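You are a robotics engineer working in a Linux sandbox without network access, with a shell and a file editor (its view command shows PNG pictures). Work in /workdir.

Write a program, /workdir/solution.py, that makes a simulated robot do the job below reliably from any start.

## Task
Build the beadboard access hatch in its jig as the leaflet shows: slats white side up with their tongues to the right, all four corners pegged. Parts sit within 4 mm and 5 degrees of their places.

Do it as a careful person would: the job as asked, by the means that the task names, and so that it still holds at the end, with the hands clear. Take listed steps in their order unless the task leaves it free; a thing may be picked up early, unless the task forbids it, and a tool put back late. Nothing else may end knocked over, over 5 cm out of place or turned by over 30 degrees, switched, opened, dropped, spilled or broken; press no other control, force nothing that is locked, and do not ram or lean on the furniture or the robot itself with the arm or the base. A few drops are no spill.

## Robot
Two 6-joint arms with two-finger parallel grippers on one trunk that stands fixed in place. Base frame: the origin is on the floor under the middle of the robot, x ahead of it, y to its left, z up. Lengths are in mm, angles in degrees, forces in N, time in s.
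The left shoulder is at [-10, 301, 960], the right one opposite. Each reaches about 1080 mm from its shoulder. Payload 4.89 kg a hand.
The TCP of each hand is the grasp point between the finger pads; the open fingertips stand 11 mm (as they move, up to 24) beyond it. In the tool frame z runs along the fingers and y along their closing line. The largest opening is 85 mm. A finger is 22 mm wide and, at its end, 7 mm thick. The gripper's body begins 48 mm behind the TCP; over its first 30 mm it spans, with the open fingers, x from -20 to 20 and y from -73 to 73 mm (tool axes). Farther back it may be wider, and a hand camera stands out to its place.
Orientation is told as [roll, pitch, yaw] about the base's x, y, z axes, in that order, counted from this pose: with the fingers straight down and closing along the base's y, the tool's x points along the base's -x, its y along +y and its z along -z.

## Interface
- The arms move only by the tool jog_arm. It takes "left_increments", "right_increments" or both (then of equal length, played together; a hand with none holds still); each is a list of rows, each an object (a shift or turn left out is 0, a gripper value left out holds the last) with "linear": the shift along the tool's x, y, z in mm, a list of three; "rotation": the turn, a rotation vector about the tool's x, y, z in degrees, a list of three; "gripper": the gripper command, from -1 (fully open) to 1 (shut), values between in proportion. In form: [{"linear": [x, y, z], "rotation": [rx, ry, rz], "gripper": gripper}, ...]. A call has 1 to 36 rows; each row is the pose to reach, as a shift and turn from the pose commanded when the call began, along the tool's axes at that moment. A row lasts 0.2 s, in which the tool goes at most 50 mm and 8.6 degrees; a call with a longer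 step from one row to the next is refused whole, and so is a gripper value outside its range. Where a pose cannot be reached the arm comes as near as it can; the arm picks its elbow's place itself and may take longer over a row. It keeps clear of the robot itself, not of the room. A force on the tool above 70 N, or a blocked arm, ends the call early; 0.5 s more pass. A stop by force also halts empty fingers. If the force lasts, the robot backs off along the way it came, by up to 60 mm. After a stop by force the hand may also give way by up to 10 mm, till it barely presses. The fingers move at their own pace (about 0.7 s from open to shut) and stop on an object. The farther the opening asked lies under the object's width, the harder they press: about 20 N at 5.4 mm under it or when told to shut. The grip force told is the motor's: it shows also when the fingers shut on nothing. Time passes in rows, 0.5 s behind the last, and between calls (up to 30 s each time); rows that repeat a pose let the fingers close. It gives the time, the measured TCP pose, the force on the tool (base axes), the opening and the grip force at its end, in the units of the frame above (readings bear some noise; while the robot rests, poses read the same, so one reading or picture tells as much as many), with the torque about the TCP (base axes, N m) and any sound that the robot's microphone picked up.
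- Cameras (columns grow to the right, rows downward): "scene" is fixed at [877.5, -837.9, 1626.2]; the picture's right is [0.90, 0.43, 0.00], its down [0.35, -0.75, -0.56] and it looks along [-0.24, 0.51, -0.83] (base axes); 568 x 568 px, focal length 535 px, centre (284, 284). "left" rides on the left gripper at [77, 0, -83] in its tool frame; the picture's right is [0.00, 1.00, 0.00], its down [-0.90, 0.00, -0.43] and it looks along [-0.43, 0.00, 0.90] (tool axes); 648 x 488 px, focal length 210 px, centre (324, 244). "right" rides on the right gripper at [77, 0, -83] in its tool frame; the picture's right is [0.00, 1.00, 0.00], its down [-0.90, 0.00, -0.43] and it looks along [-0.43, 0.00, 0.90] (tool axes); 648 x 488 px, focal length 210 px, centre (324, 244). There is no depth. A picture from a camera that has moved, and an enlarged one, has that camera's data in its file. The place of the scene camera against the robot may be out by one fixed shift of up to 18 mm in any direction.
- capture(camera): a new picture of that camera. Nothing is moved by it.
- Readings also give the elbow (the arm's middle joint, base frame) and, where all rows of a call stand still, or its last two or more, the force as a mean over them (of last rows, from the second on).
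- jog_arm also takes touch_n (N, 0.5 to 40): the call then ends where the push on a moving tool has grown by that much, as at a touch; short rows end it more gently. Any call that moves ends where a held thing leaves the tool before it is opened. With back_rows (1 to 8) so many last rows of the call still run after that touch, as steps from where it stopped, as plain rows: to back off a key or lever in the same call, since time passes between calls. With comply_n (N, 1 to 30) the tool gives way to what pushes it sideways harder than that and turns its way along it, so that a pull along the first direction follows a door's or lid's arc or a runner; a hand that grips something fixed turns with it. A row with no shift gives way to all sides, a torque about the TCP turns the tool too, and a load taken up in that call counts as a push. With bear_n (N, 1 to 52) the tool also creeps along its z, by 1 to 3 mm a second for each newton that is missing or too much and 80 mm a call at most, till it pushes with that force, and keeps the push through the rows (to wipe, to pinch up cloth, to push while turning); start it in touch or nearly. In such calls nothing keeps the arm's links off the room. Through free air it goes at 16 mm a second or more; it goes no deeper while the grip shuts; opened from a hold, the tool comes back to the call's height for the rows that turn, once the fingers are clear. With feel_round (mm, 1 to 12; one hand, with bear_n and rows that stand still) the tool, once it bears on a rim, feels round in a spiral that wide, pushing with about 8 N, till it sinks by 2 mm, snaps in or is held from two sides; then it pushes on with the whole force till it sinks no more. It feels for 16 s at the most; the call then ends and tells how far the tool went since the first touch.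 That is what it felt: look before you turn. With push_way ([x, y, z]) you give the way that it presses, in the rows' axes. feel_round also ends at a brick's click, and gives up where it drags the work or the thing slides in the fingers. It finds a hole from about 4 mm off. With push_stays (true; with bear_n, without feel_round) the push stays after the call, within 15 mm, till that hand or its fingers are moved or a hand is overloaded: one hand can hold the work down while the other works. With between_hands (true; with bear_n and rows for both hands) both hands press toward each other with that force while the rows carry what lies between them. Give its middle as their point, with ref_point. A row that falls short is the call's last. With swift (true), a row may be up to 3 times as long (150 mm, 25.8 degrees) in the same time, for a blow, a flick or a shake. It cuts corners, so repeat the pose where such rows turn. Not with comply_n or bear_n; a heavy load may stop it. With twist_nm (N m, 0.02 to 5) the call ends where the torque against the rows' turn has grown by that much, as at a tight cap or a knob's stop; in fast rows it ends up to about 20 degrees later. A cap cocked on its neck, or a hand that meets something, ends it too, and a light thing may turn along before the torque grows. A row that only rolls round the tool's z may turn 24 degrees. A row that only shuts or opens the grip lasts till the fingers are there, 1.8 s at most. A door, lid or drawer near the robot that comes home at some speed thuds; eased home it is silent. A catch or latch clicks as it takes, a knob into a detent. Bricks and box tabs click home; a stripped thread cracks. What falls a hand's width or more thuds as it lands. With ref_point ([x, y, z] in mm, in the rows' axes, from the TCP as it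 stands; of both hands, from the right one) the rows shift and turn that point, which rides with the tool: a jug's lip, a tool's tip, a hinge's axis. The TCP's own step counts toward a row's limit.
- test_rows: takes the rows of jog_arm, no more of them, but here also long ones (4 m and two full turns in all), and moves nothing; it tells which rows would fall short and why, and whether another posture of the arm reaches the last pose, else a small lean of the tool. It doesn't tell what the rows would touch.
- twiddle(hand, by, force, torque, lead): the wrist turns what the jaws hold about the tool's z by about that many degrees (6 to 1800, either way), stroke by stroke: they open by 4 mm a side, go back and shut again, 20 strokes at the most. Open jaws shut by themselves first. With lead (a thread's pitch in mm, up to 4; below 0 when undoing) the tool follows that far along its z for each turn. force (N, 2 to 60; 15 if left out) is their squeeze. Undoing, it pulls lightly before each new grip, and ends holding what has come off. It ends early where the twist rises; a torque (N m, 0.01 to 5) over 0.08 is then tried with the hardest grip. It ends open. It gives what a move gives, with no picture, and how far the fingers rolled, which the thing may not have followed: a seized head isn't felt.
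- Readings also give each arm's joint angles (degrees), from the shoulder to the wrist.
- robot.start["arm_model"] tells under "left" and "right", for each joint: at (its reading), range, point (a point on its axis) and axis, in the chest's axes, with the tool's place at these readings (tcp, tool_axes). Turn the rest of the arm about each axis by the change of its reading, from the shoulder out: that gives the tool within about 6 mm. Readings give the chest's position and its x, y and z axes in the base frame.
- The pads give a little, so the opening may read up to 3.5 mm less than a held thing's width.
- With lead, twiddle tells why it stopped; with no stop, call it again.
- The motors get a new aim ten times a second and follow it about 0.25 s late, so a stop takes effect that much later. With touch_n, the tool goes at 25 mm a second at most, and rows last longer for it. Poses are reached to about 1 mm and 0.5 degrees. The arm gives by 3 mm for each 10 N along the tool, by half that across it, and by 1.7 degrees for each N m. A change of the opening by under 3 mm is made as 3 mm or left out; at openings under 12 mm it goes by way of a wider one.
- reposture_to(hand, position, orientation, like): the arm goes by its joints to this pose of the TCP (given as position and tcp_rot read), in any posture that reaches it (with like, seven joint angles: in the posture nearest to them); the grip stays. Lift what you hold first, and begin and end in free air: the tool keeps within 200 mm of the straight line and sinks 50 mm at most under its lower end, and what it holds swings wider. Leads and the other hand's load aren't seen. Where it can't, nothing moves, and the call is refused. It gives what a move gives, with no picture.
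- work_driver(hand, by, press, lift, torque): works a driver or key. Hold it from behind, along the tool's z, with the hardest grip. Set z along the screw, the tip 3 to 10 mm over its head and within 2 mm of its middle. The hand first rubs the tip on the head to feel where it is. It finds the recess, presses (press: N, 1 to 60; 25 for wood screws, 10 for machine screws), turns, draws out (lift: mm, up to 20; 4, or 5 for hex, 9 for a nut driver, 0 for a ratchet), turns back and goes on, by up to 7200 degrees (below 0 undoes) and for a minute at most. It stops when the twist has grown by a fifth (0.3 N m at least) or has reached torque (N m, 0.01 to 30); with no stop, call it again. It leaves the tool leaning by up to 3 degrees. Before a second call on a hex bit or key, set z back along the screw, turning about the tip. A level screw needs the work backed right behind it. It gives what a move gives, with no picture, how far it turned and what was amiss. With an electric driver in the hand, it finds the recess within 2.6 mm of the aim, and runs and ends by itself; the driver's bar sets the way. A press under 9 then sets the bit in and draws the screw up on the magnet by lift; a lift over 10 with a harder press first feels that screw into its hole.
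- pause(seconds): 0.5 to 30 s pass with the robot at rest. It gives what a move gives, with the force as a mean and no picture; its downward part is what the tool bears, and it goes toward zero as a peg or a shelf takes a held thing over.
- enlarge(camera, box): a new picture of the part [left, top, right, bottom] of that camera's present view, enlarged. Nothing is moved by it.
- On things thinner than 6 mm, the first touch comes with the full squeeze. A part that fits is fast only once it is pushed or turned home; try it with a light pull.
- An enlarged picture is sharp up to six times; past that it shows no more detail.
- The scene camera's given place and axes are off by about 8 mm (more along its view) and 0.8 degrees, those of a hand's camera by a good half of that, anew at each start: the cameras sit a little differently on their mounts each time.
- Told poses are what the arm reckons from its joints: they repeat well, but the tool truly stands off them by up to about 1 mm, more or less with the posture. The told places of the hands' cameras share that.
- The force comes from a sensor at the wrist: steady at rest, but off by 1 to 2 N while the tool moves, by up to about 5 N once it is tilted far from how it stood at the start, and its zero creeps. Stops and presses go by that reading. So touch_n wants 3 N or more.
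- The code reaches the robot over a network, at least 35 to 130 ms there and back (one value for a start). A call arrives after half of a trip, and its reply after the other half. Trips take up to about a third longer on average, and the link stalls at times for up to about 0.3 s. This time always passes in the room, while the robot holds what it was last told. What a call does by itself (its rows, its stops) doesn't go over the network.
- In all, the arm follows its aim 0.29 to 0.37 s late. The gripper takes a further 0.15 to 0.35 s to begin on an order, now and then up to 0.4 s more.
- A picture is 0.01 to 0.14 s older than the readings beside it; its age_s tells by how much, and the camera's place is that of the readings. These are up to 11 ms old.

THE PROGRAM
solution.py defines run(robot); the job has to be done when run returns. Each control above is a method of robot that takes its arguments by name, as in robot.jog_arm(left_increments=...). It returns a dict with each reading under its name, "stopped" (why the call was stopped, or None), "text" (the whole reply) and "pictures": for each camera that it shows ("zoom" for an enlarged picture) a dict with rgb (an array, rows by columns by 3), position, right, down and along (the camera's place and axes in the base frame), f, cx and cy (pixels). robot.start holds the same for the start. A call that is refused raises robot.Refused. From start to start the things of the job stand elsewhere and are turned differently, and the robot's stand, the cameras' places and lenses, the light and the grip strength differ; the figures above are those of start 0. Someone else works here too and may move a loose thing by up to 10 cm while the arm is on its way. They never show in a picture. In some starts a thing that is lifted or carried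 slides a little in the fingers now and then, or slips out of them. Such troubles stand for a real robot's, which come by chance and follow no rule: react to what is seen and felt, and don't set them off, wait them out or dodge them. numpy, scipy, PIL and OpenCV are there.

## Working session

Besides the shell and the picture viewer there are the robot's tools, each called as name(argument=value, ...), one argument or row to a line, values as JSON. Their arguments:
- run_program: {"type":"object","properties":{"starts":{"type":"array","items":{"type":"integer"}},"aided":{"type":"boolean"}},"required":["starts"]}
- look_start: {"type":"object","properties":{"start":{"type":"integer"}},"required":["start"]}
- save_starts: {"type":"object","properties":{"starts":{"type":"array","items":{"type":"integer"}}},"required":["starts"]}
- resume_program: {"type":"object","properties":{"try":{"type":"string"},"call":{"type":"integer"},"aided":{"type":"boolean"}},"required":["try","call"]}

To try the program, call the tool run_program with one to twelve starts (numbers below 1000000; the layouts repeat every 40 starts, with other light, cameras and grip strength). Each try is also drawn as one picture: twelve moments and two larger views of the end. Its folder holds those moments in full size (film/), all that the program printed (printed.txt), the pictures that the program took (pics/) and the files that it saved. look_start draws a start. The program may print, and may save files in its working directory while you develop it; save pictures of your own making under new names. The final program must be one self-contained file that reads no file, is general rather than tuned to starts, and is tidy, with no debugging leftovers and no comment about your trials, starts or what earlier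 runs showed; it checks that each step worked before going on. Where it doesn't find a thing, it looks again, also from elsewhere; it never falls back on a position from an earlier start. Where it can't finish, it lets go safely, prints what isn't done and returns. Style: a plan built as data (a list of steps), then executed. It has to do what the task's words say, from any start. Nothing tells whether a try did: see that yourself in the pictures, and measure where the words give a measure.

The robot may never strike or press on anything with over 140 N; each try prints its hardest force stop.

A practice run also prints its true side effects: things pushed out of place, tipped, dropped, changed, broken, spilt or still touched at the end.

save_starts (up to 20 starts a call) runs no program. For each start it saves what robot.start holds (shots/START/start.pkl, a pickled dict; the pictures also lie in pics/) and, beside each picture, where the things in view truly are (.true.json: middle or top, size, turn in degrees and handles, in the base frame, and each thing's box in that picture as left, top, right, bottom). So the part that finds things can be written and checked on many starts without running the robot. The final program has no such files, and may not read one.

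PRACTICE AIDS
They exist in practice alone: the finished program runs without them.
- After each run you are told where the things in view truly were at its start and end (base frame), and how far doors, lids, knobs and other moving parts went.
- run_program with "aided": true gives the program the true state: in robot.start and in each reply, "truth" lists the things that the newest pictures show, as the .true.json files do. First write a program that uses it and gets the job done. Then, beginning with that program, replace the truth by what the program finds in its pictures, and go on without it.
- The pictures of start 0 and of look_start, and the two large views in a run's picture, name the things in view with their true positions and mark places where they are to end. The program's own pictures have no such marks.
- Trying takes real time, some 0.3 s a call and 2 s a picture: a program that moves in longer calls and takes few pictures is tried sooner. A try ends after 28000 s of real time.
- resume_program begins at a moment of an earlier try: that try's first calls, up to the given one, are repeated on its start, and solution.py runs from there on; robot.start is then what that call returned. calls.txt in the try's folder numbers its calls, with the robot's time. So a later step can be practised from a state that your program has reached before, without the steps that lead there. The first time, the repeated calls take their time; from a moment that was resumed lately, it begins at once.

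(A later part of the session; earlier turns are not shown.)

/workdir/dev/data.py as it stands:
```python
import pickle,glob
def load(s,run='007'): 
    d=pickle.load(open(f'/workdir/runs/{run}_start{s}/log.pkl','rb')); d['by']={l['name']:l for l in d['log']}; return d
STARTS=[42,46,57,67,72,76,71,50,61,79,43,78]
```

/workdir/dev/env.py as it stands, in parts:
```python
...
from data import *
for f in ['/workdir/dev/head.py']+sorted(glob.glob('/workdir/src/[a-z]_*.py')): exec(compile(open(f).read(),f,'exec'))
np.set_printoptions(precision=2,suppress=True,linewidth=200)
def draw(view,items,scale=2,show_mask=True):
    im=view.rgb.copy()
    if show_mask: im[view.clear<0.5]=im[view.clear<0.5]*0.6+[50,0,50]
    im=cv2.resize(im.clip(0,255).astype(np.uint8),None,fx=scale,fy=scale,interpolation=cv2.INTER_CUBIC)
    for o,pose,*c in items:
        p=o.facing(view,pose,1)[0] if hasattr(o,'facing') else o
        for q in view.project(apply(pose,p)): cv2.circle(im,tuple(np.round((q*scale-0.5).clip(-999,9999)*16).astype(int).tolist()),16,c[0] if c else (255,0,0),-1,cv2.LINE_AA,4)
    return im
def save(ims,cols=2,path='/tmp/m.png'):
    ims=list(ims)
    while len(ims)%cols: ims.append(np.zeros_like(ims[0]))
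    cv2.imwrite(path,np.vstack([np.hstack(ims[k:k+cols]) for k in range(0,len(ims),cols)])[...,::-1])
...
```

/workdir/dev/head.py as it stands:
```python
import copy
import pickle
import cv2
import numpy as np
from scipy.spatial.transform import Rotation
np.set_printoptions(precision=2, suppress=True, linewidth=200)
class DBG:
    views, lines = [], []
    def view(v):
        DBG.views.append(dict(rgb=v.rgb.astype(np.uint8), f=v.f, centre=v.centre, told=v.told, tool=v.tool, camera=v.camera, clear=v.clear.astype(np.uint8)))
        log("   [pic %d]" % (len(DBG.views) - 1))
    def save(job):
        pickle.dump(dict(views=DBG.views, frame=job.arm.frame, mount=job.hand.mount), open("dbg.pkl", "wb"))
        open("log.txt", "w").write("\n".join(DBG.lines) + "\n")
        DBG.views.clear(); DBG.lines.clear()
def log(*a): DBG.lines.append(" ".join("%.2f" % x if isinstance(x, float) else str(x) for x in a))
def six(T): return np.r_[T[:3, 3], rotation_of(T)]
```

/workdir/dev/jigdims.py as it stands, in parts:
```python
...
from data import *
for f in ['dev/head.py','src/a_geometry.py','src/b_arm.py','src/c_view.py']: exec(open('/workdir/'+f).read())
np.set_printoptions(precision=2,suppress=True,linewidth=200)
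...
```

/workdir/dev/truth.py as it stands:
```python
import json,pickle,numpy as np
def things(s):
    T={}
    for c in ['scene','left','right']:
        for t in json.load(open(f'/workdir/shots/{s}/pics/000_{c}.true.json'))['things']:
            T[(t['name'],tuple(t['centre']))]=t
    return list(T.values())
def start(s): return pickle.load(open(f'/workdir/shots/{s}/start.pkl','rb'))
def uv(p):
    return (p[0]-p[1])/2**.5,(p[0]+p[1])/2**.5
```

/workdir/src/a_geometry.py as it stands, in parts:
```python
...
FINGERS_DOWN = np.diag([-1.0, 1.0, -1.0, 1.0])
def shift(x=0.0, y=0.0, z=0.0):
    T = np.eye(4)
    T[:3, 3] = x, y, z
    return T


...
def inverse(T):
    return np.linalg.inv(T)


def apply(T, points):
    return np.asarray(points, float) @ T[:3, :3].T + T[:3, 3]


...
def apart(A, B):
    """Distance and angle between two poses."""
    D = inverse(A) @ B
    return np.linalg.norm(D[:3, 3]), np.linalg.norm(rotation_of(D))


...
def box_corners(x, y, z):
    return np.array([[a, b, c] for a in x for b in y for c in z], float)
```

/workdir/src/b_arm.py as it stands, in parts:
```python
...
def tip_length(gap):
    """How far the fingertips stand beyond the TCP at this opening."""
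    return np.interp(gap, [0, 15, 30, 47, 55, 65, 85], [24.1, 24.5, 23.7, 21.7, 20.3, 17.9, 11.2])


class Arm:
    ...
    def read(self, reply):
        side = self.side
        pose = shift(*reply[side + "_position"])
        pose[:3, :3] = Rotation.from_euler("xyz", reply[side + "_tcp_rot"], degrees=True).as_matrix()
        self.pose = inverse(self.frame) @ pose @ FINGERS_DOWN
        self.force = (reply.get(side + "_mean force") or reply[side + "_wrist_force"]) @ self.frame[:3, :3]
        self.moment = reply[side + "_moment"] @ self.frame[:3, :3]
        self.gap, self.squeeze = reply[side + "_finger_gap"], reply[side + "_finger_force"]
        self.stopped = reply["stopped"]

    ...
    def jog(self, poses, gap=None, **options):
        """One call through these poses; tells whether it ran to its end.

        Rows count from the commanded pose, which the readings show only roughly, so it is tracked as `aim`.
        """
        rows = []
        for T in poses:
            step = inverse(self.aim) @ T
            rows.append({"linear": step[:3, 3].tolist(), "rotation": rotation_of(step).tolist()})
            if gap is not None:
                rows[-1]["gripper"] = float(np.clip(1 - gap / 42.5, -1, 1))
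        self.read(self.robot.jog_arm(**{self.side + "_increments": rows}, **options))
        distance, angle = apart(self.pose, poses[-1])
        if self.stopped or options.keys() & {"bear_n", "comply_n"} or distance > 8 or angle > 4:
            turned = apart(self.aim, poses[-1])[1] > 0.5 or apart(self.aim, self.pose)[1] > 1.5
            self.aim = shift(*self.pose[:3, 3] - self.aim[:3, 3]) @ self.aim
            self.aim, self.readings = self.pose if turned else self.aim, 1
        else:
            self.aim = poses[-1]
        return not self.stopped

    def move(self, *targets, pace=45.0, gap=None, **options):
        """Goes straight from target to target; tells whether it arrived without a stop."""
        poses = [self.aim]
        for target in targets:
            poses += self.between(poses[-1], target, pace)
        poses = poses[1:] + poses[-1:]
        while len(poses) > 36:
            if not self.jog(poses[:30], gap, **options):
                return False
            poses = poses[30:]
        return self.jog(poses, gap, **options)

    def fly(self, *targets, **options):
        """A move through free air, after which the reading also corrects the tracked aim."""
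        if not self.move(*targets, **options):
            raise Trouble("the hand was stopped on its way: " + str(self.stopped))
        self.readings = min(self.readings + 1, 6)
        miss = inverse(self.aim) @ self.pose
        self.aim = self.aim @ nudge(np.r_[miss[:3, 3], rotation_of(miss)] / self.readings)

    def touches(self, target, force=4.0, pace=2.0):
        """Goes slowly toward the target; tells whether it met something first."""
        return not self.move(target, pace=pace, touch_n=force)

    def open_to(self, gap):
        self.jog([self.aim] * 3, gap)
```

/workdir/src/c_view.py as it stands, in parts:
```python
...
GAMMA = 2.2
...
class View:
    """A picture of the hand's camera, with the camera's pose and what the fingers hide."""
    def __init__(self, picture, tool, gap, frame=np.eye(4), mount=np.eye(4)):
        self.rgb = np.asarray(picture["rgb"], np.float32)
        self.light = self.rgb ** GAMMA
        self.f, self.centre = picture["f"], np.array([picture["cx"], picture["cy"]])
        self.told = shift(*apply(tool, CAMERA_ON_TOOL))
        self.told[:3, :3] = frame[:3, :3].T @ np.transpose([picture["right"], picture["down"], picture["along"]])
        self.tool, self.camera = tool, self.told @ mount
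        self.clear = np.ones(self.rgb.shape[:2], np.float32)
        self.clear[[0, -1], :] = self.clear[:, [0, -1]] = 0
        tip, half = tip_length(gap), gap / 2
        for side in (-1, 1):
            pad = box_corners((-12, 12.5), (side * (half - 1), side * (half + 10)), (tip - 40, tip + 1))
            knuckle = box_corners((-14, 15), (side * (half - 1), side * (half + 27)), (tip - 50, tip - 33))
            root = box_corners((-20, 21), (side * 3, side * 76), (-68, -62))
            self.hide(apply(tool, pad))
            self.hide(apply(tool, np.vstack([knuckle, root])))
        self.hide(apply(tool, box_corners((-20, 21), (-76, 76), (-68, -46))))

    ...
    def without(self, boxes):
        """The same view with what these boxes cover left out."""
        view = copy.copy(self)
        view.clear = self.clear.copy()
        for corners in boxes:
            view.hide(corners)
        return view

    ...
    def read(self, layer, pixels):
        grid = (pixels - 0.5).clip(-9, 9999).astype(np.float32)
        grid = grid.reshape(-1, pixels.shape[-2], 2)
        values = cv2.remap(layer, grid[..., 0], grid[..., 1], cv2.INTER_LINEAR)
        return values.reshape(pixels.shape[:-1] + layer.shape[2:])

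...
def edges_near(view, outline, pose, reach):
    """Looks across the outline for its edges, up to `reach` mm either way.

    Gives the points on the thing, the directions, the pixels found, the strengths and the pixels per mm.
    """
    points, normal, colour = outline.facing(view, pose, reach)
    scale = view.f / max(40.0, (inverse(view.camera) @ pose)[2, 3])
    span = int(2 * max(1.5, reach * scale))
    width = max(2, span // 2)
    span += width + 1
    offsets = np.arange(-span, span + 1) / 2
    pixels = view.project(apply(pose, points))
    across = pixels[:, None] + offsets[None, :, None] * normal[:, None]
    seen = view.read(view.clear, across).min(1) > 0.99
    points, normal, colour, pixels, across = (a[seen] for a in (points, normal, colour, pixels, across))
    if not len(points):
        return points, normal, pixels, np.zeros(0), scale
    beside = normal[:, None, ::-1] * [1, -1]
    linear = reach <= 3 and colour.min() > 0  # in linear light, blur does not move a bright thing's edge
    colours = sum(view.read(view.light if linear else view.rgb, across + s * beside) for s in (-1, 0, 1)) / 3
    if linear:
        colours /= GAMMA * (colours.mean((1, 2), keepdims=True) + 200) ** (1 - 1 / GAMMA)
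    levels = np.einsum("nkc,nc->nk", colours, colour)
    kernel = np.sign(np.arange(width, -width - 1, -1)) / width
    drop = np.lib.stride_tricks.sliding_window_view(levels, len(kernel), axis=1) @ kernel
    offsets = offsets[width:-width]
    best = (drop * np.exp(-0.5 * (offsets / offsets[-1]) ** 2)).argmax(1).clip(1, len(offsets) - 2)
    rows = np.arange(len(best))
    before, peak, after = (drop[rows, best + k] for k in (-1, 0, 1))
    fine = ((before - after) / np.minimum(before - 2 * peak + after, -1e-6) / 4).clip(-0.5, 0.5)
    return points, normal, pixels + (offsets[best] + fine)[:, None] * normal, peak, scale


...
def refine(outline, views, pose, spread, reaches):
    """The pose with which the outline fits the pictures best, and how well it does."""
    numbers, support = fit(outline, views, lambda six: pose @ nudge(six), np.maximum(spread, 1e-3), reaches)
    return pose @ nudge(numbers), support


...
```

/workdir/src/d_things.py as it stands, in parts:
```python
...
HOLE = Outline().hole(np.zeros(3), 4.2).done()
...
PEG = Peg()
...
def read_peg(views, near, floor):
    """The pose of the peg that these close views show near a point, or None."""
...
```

```bash
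cd /workdir && cat runs/011_start8/log.txt | grep -v '\[pic' | cut -c1-200 | sed -n '/slat 1/,$p'
```

```text
== slide in slat 1
slat at [ 449.3  -154.44   -0.89] 179.72
  hover [-0.55  0.92 -1.29 -1.21  0.94  0.31] 1.00 0.27 z -2.2 slope 0.5
  grip 47.20 32.20 [-0.27 -0.06  0.29] [ 0.17 -0.4  -0.49 -0.2   0.1  -0.25]
  in hand [-0.48 -0.18 -0.07  0.02  0.26  0.05] 1.00 gap 47.20
  in hand [ 0.01 -0.16  0.04 -0.01  0.02  0.03] 1.00 gap 47.20
  jig here [-0.51  0.   -0.02  0.    0.    0.02] 0.84
  lowered 0 0 [-0.16  0.06 -0.79 -0.28  0.21  0.01] [0.  0.  0.7] [-0.01 -0.01  0.01]
  level 0.20 [-0.   -0.14 -0.9 ]
  slid (np.float64(-160.0), 0, 0) False [80.81  0.13  6.81] 89.81 [ 5.66  1.55 -0.2 ] [-0.01  0.01 -0.1 ]
  push True [89.22  0.2  34.02] [ 0.49  0.07 -0.3 ] stopped in row 19 (right hand): the force on the tool changed by as much as was asked; the commanded pose now lies on the row's line, as far along a
  check [-0.24 -0.   -0.  ] 0.02 1.00
== slide in slat 2
slat at [449.16 -77.87  -0.29] 179.84
  hover [-0.69  0.53 -1.85 -0.8   0.45  0.19] 1.00 0.26 z -2.1 slope 0.4
  grip 47.20 32.80 [-0.08 -0.26  0.07] [ 0.05 -0.79  0.44 -0.1  -0.1  -0.05]
  in hand [-0.42 -0.66 -0.28  0.08  0.24  0.12] 0.95 gap 47.20
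  in hand [ 0.07 -0.33  0.25  0.01  0.01 -0.05] 1.00 gap 47.20
  jig here [-0.24 -0.01  0.03 -0.   -0.    0.04] 0.87
  lowered 0 0 [-0.45  0.31 -0.37 -0.15  0.09  0.3 ] [ 0.07 -0.78  1.3 ] [0.07 0.04 0.02]
  level 0.20 [ 0.42 -0.42 -0.9 ]
  slid (np.float64(-118.0), 0, 0) False [120.25   0.07   6.53] 90.30 [ 0.71 -0.14  0.1 ] [0.03 0.14 0.01]
  push True [131.58   0.11  33.22] [ 0.49 -0.5   0.1 ] stopped in row 17 (right hand): the force on the tool changed by as much as was asked; the commanded pose now lies on the row's line, as far alon
  check [0.02 0.   0.  ] 0.06 1.00
== slide in slat 3
slat at [449.2   -1.31  -0.33] 179.94
  hover [-0.56 -0.07 -1.93  0.75  1.02  0.05] 1.00 0.25 z -2.3 slope 0.8
  grip 47.20 33.20 [ 0.01 -0.77  0.43] [ 0.09  0.07 -0.18 -0.11 -0.2   0.1 ]
  in hand [ 0.21  0.29  0.04 -0.03  0.21 -0.03] 1.00 gap 47.20
  in hand [-0.21  0.01  0.25 -0.01  0.08 -0.16] 0.98 gap 47.20
  set down -1.68
  hover [-0.6  -0.03 -1.67  0.35  0.56 -0.04] 1.00 0.24 z -2.0 slope 0.7
  grip 47.20 32.70 [ 0.08 -0.63  0.2 ] [ 0.34 -0.7   0.21  0.3  -0.   -0.09]
  in hand [-0.44 -0.57 -0.48  0.1   0.05 -0.04] 0.90 gap 47.20
  in hand [ 0.01 -0.3   0.35  0.04  0.08 -0.05] 0.98 gap 47.20
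  jig here [-0.38  0.19  0.02 -0.   -0.    0.01] 0.87
  lowered 0 0 [ 0.24 -0.01 -0.19 -0.13 -0.06  0.3 ] [0.   0.14 0.4 ] [-0.01  0.    0.  ]
  level -0.20 [ 0.49 -0.35 -0.7 ]
  slid (np.float64(-76.0), 0, 0) False [162.55  -0.34   6.81] 89.80 [ 0.49 -0.21 -0.4 ] [0.02 0.09 0.  ]
  push True [174.21   0.17  33.22] [ 1.63 -0.64  0.  ] stopped in row 18 (right hand): the force on the tool changed by as much as was asked; the commanded pose now lies on the row's line, as far alon
  check [0.42 0.   0.  ] 0.02 1.00
== slide in slat 4
slat at [449.24  74.62  -0.64] -179.93
  hover [-0.63 -1.25 -1.96  0.78  0.18 -0.12] 0.99 0.3 z -2.6 slope 0.9
  grip 47.20 33.10 [ 0.72 -1.8   0.92] [ 0.08 -0.15 -0.08  0.07  0.    0.07]
  in hand [ 0.36 -0.11  0.59  0.01  0.75  0.29] 1.00 gap 47.20
  in hand [ 0.    0.07  0.13  0.01 -0.15  0.06] 1.00 gap 47.20
  set down -1.70
  hover [-0.97 -0.56 -1.65  0.05  0.4   0.12] 0.99 0.25 z -1.9 slope 0.4
  grip 47.20 32.40 [ 0.09 -0.3   0.34] [ 0.18 -0.24 -0.07  0.    0.4  -0.22]
  in hand [-0.   -0.06 -0.33  0.02  0.13  0.29] 0.93 gap 47.20
  in hand [-0.01 -0.39  0.11  0.03  0.18 -0.01] 1.00 gap 47.20
  jig here [-0.23 -0.   -0.01  0.    0.    0.02] 0.88
  lowered 0 0 [ 0.1   0.04 -0.16 -0.11 -0.05 -0.06] [ 0.14 -0.71  1.2 ] [-0.06  0.09  0.01]
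  level -0.20 [ 0.28 -0.28 -0.8 ]
  slid (np.float64(-34.0), 0, 0) False [204.98   0.38   6.74] 89.94 [ 0.42 -0.57 -0.7 ] [0.08 0.09 0.02]
  push True [216.5   -0.27  33.62] [ 1.34 -0.07  0.5 ] stopped in row 18 (right hand): the force on the tool changed by as much as was asked; the commanded pose now lies on the row's line, as far alon
  check [0.6 0.  0. ] 0.02 1.00
== slide on the right stile
stile at [-172.67  -99.7   -10.85] -174.55
  hover [ 0.27 -0.22 -1.41 -1.27  0.3   0.09] 1.00 0.85 z -12.3 slope 0.7
  grip 44.80 32.70 [ 0.16 -0.51  0.26] [ 0.38 -0.53  0.06  0.1  -0.1   0.06]
  in hand [ 0.35  0.37 -0.18 -0.06  0.23 -0.01] 1.00 gap 44.80
  in hand [ 0.    0.23 -0.04  0.08 -0.02 -0.03] 0.97 gap 44.80
  jig here [ 0.09 -0.06 -0.    0.    0.    0.07] 0.71
  lowered 0 0 [-0.14  1.02 -0.08  0.2  -0.11  0.  ] [-0.07  0.07  0.6 ] [ 0.1  -0.03  0.  ]
  slid (-19, 0, 0) True [242.89   0.44  -0.37] -91.40 [ 0.78 -0.21 -1.2 ] [ 0.05 -0.01 -0.05]
  push True [272.86  -0.5   30.82] [ 2.4  -0.28 -0.7 ] stopped in row 10 (right hand): the force on the tool changed by as much as was asked; the commanded pose now lies on the row's line, as far alon
  check [-0.86  1.28  0.  ] 0.19 0.29
== peg corner 32.0 91.5
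  block [ 124.98 -173.62  -11.45   -0.94   -1.1   179.87]
  pegs [[174.0, -198.0], [105.0, -202.0], [205.0, -152.0], [296.0, -145.0]]
  peg read [ 173.78 -199.2    14.65] axis [0.   0.01 1.  ] overlap 0.93
  grip plan 4.35 7.29 27 [ 173.78 -199.2    36.15    0.      0.     90.  ]
  peg grip 14.80 32.60 [ 0.24 -0.42  0.25] [ 0.04  0.48  0.33 -0.3  -0.1  -0.18]
  peg in hand [-0.  0.  0.  0. -0. -0.] 0.00 14.80
```

```bash
cd /workdir && cat >> dev/env.py <<'E'
def views(run):
    d=pickle.load(open(glob.glob(f'/workdir/runs/{run}*/dbg.pkl')[0],'rb')); out=[]
    for e in d['views']:
        v=View.__new__(View); v.__dict__.update(e); v.rgb=v.rgb.astype(np.float32); v.light=v.rgb**GAMMA; v.clear=v.clear.astype(np.float32); out.append(v)
    return out
def small(im,f): return cv2.resize(im,None,fx=f,fy=f,interpolation=cv2.INTER_AREA)
E
cat > dev/show.py <<'E'
from env import *
V=views(sys.argv[1]); cols=int(sys.argv[2])
save([draw(V[int(k)],[],1,show_mask=len(sys.argv[1])<99) for k in sys.argv[3:]],cols)
E
cd dev; python3 show.py 011 3 -6 -5 -4 -3 -2 -1
```

```text
(no output)
```

View /tmp/m.png

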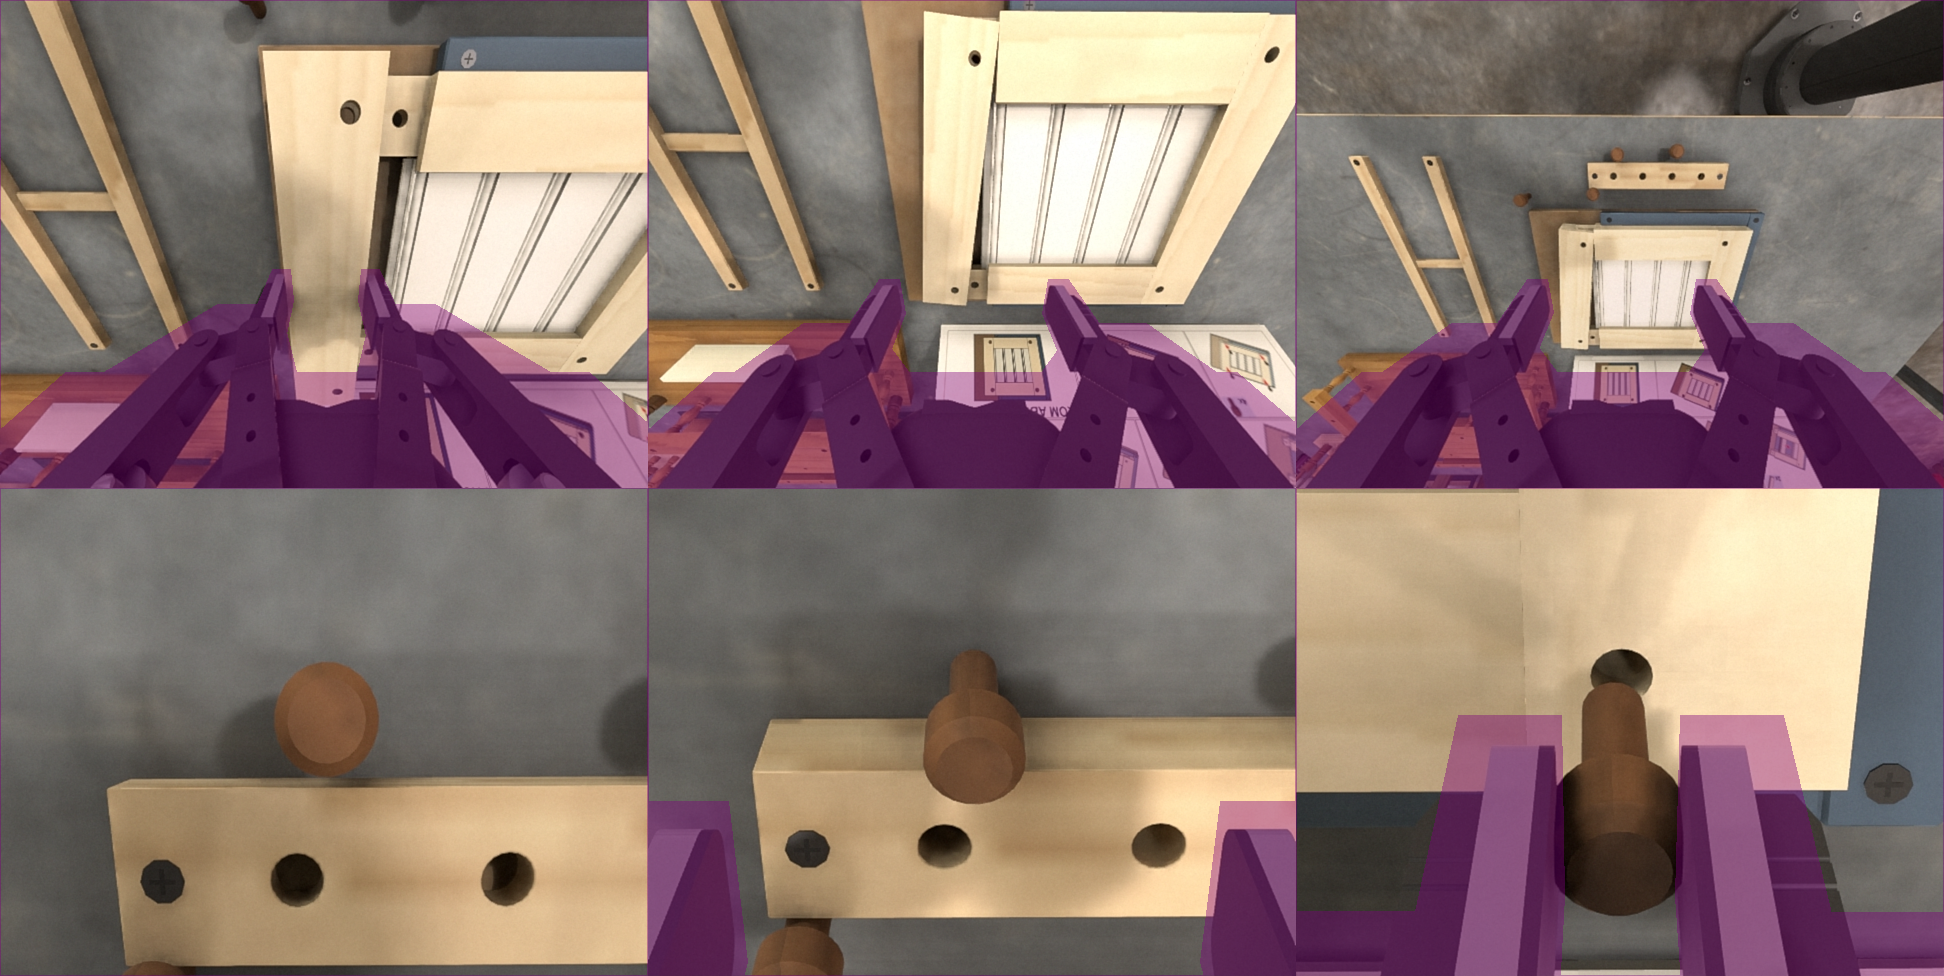

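```bash
cd /workdir && cat dev/x1.py; cut -c1-260 runs/008_start1/printed.txt | head -50; grep -o 'stopped in row.*' runs/011_start8/log.txt | head -1
```

```text
def run(robot):
    A = Arm(robot,'right')
    A.move(hand_at(780,-250,900,45))
    def seq(name,lin,rot,n):
        P0=A.pose.copy(); out=[]
        for k in range(2*n):
            s=1 if k<n else -1
            r=robot.jog_arm(right_increments=[dict(linear=[s*v for v in lin],rotation=[s*v for v in rot])]); A.read(r)
            D=inverse(P0)@A.pose
            out.append(np.r_[D[:3,3],rotation_of(D)])
        print(name); print(np.round(np.array(out).T,1))
    np.set_printoptions(linewidth=220,suppress=True)
    seq('x.2',[.2,0,0],[0,0,0],12)
    seq('z.2',[0,0,.2],[0,0,0],12)
    seq('rz.1',[0,0,0],[0,0,.1],12)
    seq('y3',[0,3,0],[0,0,0],12)
    seq('0',[0,0,0],[0,0,0],3)
x.2
[[ 0.1  0.1  0.1  0.9  1.   1.   1.2  1.1  1.1  2.1  2.   2.   2.   2.   2.   1.3  1.4  1.4  1.4  1.4  0.4  0.4  0.4  0. ]
 [-0.1 -0.1 -0.1  0.2  0.1  0.1 -0.6 -0.6 -0.6 -0.3 -0.3 -0.3 -0.3 -0.3 -0.3 -0.4 -0.4 -0.4 -0.4 -0.4 -0.5 -0.5 -0.5 -0. ]
 [ 0.   0.   0.   0.2  0.1  0.1 -0.1 -0.2 -0.2  0.  -0.1 -0.1 -0.1 -0.1 -0.1 -0.1 -0.2 -0.2 -0.2 -0.2 -0.4 -0.3 -0.3 -0.2]
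 [ 0.   0.   0.   0.   0.   0.   0.   0.   0.   0.   0.   0.   0.   0.   0.   0.   0.   0.   0.   0.   0.   0.   0.   0. ]
 [-0.1 -0.1 -0.1 -0.1 -0.1 -0.1 -0.1 -0.1 -0.1 -0.1 -0.1 -0.1 -0.1 -0.1 -0.1 -0.1 -0.1 -0.1 -0.1 -0.1 -0.1 -0.1 -0.1 -0.1]
 [ 0.1  0.1  0.1  0.1  0.1  0.1  0.1  0.1  0.1  0.1  0.1  0.1  0.1  0.1  0.1  0.1  0.1  0.1  0.1  0.1  0.1  0.1  0.1  0.1]]
z.2
[[-0.  -0.  -0.   0.   0.   0.   0.   0.   0.   0.   0.   0.   0.   0.   0.   0.   0.   0.   0.   0.   0.   0.   0.1  0.1]
 [-0.  -0.  -0.  -0.1 -0.1 -0.1 -0.1 -0.1 -0.1 -0.1 -0.1 -0.1 -0.1 -0.1 -0.1 -0.1 -0.1  0.1  0.1  0.1  0.1  0.1 -0.  -0. ]
 [-0.1 -0.1 -0.1  1.1  1.   1.   1.   1.   1.7  1.7  1.7  1.7  1.7  1.7  1.7  1.7  1.7  0.7  0.8  0.8  0.8  0.8 -0.3 -0.3]
 [ 0.   0.   0.   0.   0.   0.   0.   0.   0.   0.   0.   0.   0.   0.   0.   0.   0.   0.   0.   0.   0.   0.   0.   0. ]
 [ 0.   0.   0.   0.   0.   0.   0.   0.   0.   0.   0.   0.   0.   0.   0.   0.   0.   0.   0.   0.   0.   0.   0.   0. ]
 [ 0.   0.   0.   0.   0.   0.   0.   0.   0.   0.   0.   0.   0.   0.   0.   0.   0.   0.   0.   0.   0.   0.   0.   0. ]]
rz.1
[[ 0.   0.  -0.1 -0.1 -0.1 -0.1 -0.1 -0.1 -0.1 -0.1 -0.1 -0.1 -0.1 -0.1 -0.1 -0.1 -0.1 -0.  -0.  -0.  -0.  -0.1 -0.  -0. ]
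 [-0.  -0.  -0.1 -0.1 -0.1 -0.1 -0.1 -0.1 -0.1 -0.1 -0.1 -0.1 -0.1 -0.1 -0.1 -0.1 -0.1 -0.1 -0.1 -0.1 -0.1 -0.1 -0.1 -0.1]
 [ 0.   0.   0.   0.   0.   0.   0.   0.   0.  -0.1  0.   0.   0.   0.   0.   0.   0.  -0.1 -0.1 -0.1 -0.1 -0.1 -0.1 -0.1]
 [ 0.   0.   0.   0.   0.   0.   0.   0.   0.   0.   0.   0.   0.   0.   0.   0.   0.   0.   0.   0.   0.   0.   0.   0. ]
 [ 0.   0.   0.   0.   0.   0.   0.   0.   0.   0.   0.   0.   0.   0.   0.   0.   0.   0.   0.   0.   0.   0.   0.   0. ]
 [ 0.   0.   0.5  0.5  0.5  0.5  0.5  1.   1.   1.   1.   1.   1.   1.   1.   1.   1.   0.4  0.5  0.5  0.5  0.5  0.   0. ]]
y3
[[-0.1 -0.2 -0.2 -0.2 -0.5 -0.2 -0.3 -0.3 -0.1 -0.3 -0.1 -0.1 -0.1 -0.2 -0.4 -0.3 -0.5 -0.3 -0.4 -0.3 -0.1 -0.1 -0.1 -0.1]
 [ 3.   6.2  8.8 12.2 14.9 17.6 20.8 23.9 27.  30.3 33.1 36.5 33.  29.9 27.4 24.  20.9 17.7 14.9 11.6  8.6  5.7  3.  -0.3]
 [ 0.1  0.3  0.6 -0.3  0.1 -0.  -0.1 -0.1 -0.  -0.1  0.3  0.4  0.   0.   0.2 -0.   0.2  0.3  0.4  0.3  0.4  0.4 -0.  -0.4]
 [ 0.1  0.   0.   0.1  0.1  0.1  0.1  0.1  0.1  0.1  0.1  0.   0.   0.   0.   0.   0.   0.   0.   0.   0.   0.   0.   0. ]
 [ 0.   0.   0.   0.   0.   0.   0.   0.   0.   0.   0.   0.   0.   0.   0.   0.   0.   0.   0.   0.   0.   0.   0.   0. ]
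 [ 0.   0.   0.   0.   0.   0.   0.   0.   0.   0.   0.   0.   0.   0.   0.   0.   0.   0.   0.   0.   0.   0.   0.   0. ]]
0
[[0.1 0.1 0.1 0.1 0.1 0.1]
 [0.1 0.1 0.1 0.1 0.1 0.1]
 [0.1 0.1 0.1 0.1 0.1 0.1]
 [0.  0.  0.  0.  0.  0. ]
 [0.  0.  0.  0.  0.  0. ]
 [0.  0.  0.  0.  0.  0. ]]
stopped in row 19 (right hand): the force on the tool changed by as much as was asked; the commanded pose now lies on the row's line, as far along as the tool got
```

```bash
cd /workdir && python3 - <<'E'
p='src/b_arm.py'; s=open(p).read()
a=s.index("        distance, angle = apart(self.pose, poses[-1])"); b=s.index("    def move(")
s=s[:a]+'''        start, self.aim = self.aim, poses[-1]
        if self.stopped and "touch_n" in options:
            way = (self.aim - start)[:3, 3]
            self.aim = shift(*way * (way @ (self.pose - self.aim)[:3, 3]) / (way @ way + 1e-9)) @ self.aim
            self.readings = min(self.readings, 2)
        distance, angle = apart(self.pose, self.aim)
        if distance > 8 or angle > 4 or "bear_n" in options or self.stopped and "touch_n" not in options:
            self.aim, self.readings = self.pose, 1
        return not self.stopped

'''+s[b:]
s=s.replace('''        """Goes slowly toward the target; tells whether it met something first."""''','''        """Goes slowly and straight toward the target; tells whether it met something first."""''')
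s=s.replace('''    def open_to(self, gap):''','''    def line_up(self, target):
        """Goes to the target; as the arm moves in small jumps, it tries along x till y is right."""
        for along in (0.0, 0.8, -0.8, 1.6):
            self.fly(shift(along) @ target)
            if abs(self.pose[1, 3] - target[1, 3]) < 0.35:
                break

    def open_to(self, gap):''')
s=s.replace("        self.moment = reply[side + \"_moment\"] @ self.frame[:3, :3]\n","        self.moment = reply[side + \"_moment\"] @ self.frame[:3, :3]\n")
open(p,'w').write(s)

p='src/c_view.py'; s=open(p).read()
s=s.replace("box_corners((-20, 21), (-76, 76), (-68, -46))","box_corners((-20, 20), (-76, 76), (-68, -50))")
s=s.replace('''    seen = view.read(view.clear, across).min(1) > 0.99
    points, normal, colour, pixels, across = (a[seen] for a in (points, normal, colour, pixels, across))
''','''    clear = sliding_window_view(view.read(view.clear, across), 2 * width + 1, axis=1).min(2) > 0.99
    seen = clear[:, np.abs(offsets[width:-width]) <= 1].all(1)
    points, normal, colour, pixels, across, clear = (a[seen] for a in (points, normal, colour, pixels, across, clear))
''')
s=s.replace("drop = np.lib.stride_tricks.sliding_window_view(levels, len(kernel), axis=1) @ kernel","drop = sliding_window_view(levels, len(kernel), axis=1) @ kernel * clear")
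s=s.replace("width = max(2, span // 2)","width = min(max(2, span // 2), 8)")
open(p,'w').write(s)
p='dev/head.py'; s=open(p).read()
s=s.replace("from scipy","from numpy.lib.stride_tricks import sliding_window_view\nfrom scipy")
open(p,'w').write(s)
E
cd dev; cat > t6.py <<'E'
from env import *
from truth import *
print([t for s in range(40) for t in things(s) if 'shelf' in t['name']][:1])
V=views('011'); v=V[-1]
for r in [(5,4,3,2,1.2),(3,2,1.2)]:
    start=v.tool@shift(0,0,tip_length(15)-3.3)@FINGERS_DOWN
    pose,sup=refine(PEG,[v],start,(1.5,.7,1.5,1.5,6,0),r); print(six(inverse(start)@pose),sup)
h,sup=refine(HOLE,[v.without([apply(pose,PEG.shank),apply(pose,PEG.head)])],shift(32,91.5,24),(2,2,0,0,0,0),(3,3,2,1.2)); print(h[:3,3],sup)
pg=read_peg(V[-3:-1],np.array([174,-198,8.]),0.2)
save([draw(v,[(PEG,pose),(HOLE,h,(0,255,0))],2,False)[200:900,300:1000],draw(V[-2],[(PEG,pg)],2,False)[150:850,300:1000]])
E
python3 t6.py
```

```text
[]
[-0.49 -0.39 -0.51 -0.62 -0.23 -0.  ] 1.0
[-0.49 -0.39 -0.51 -0.62 -0.23 -0.  ] 1.0
[32.  91.5 24. ] 0.0
```

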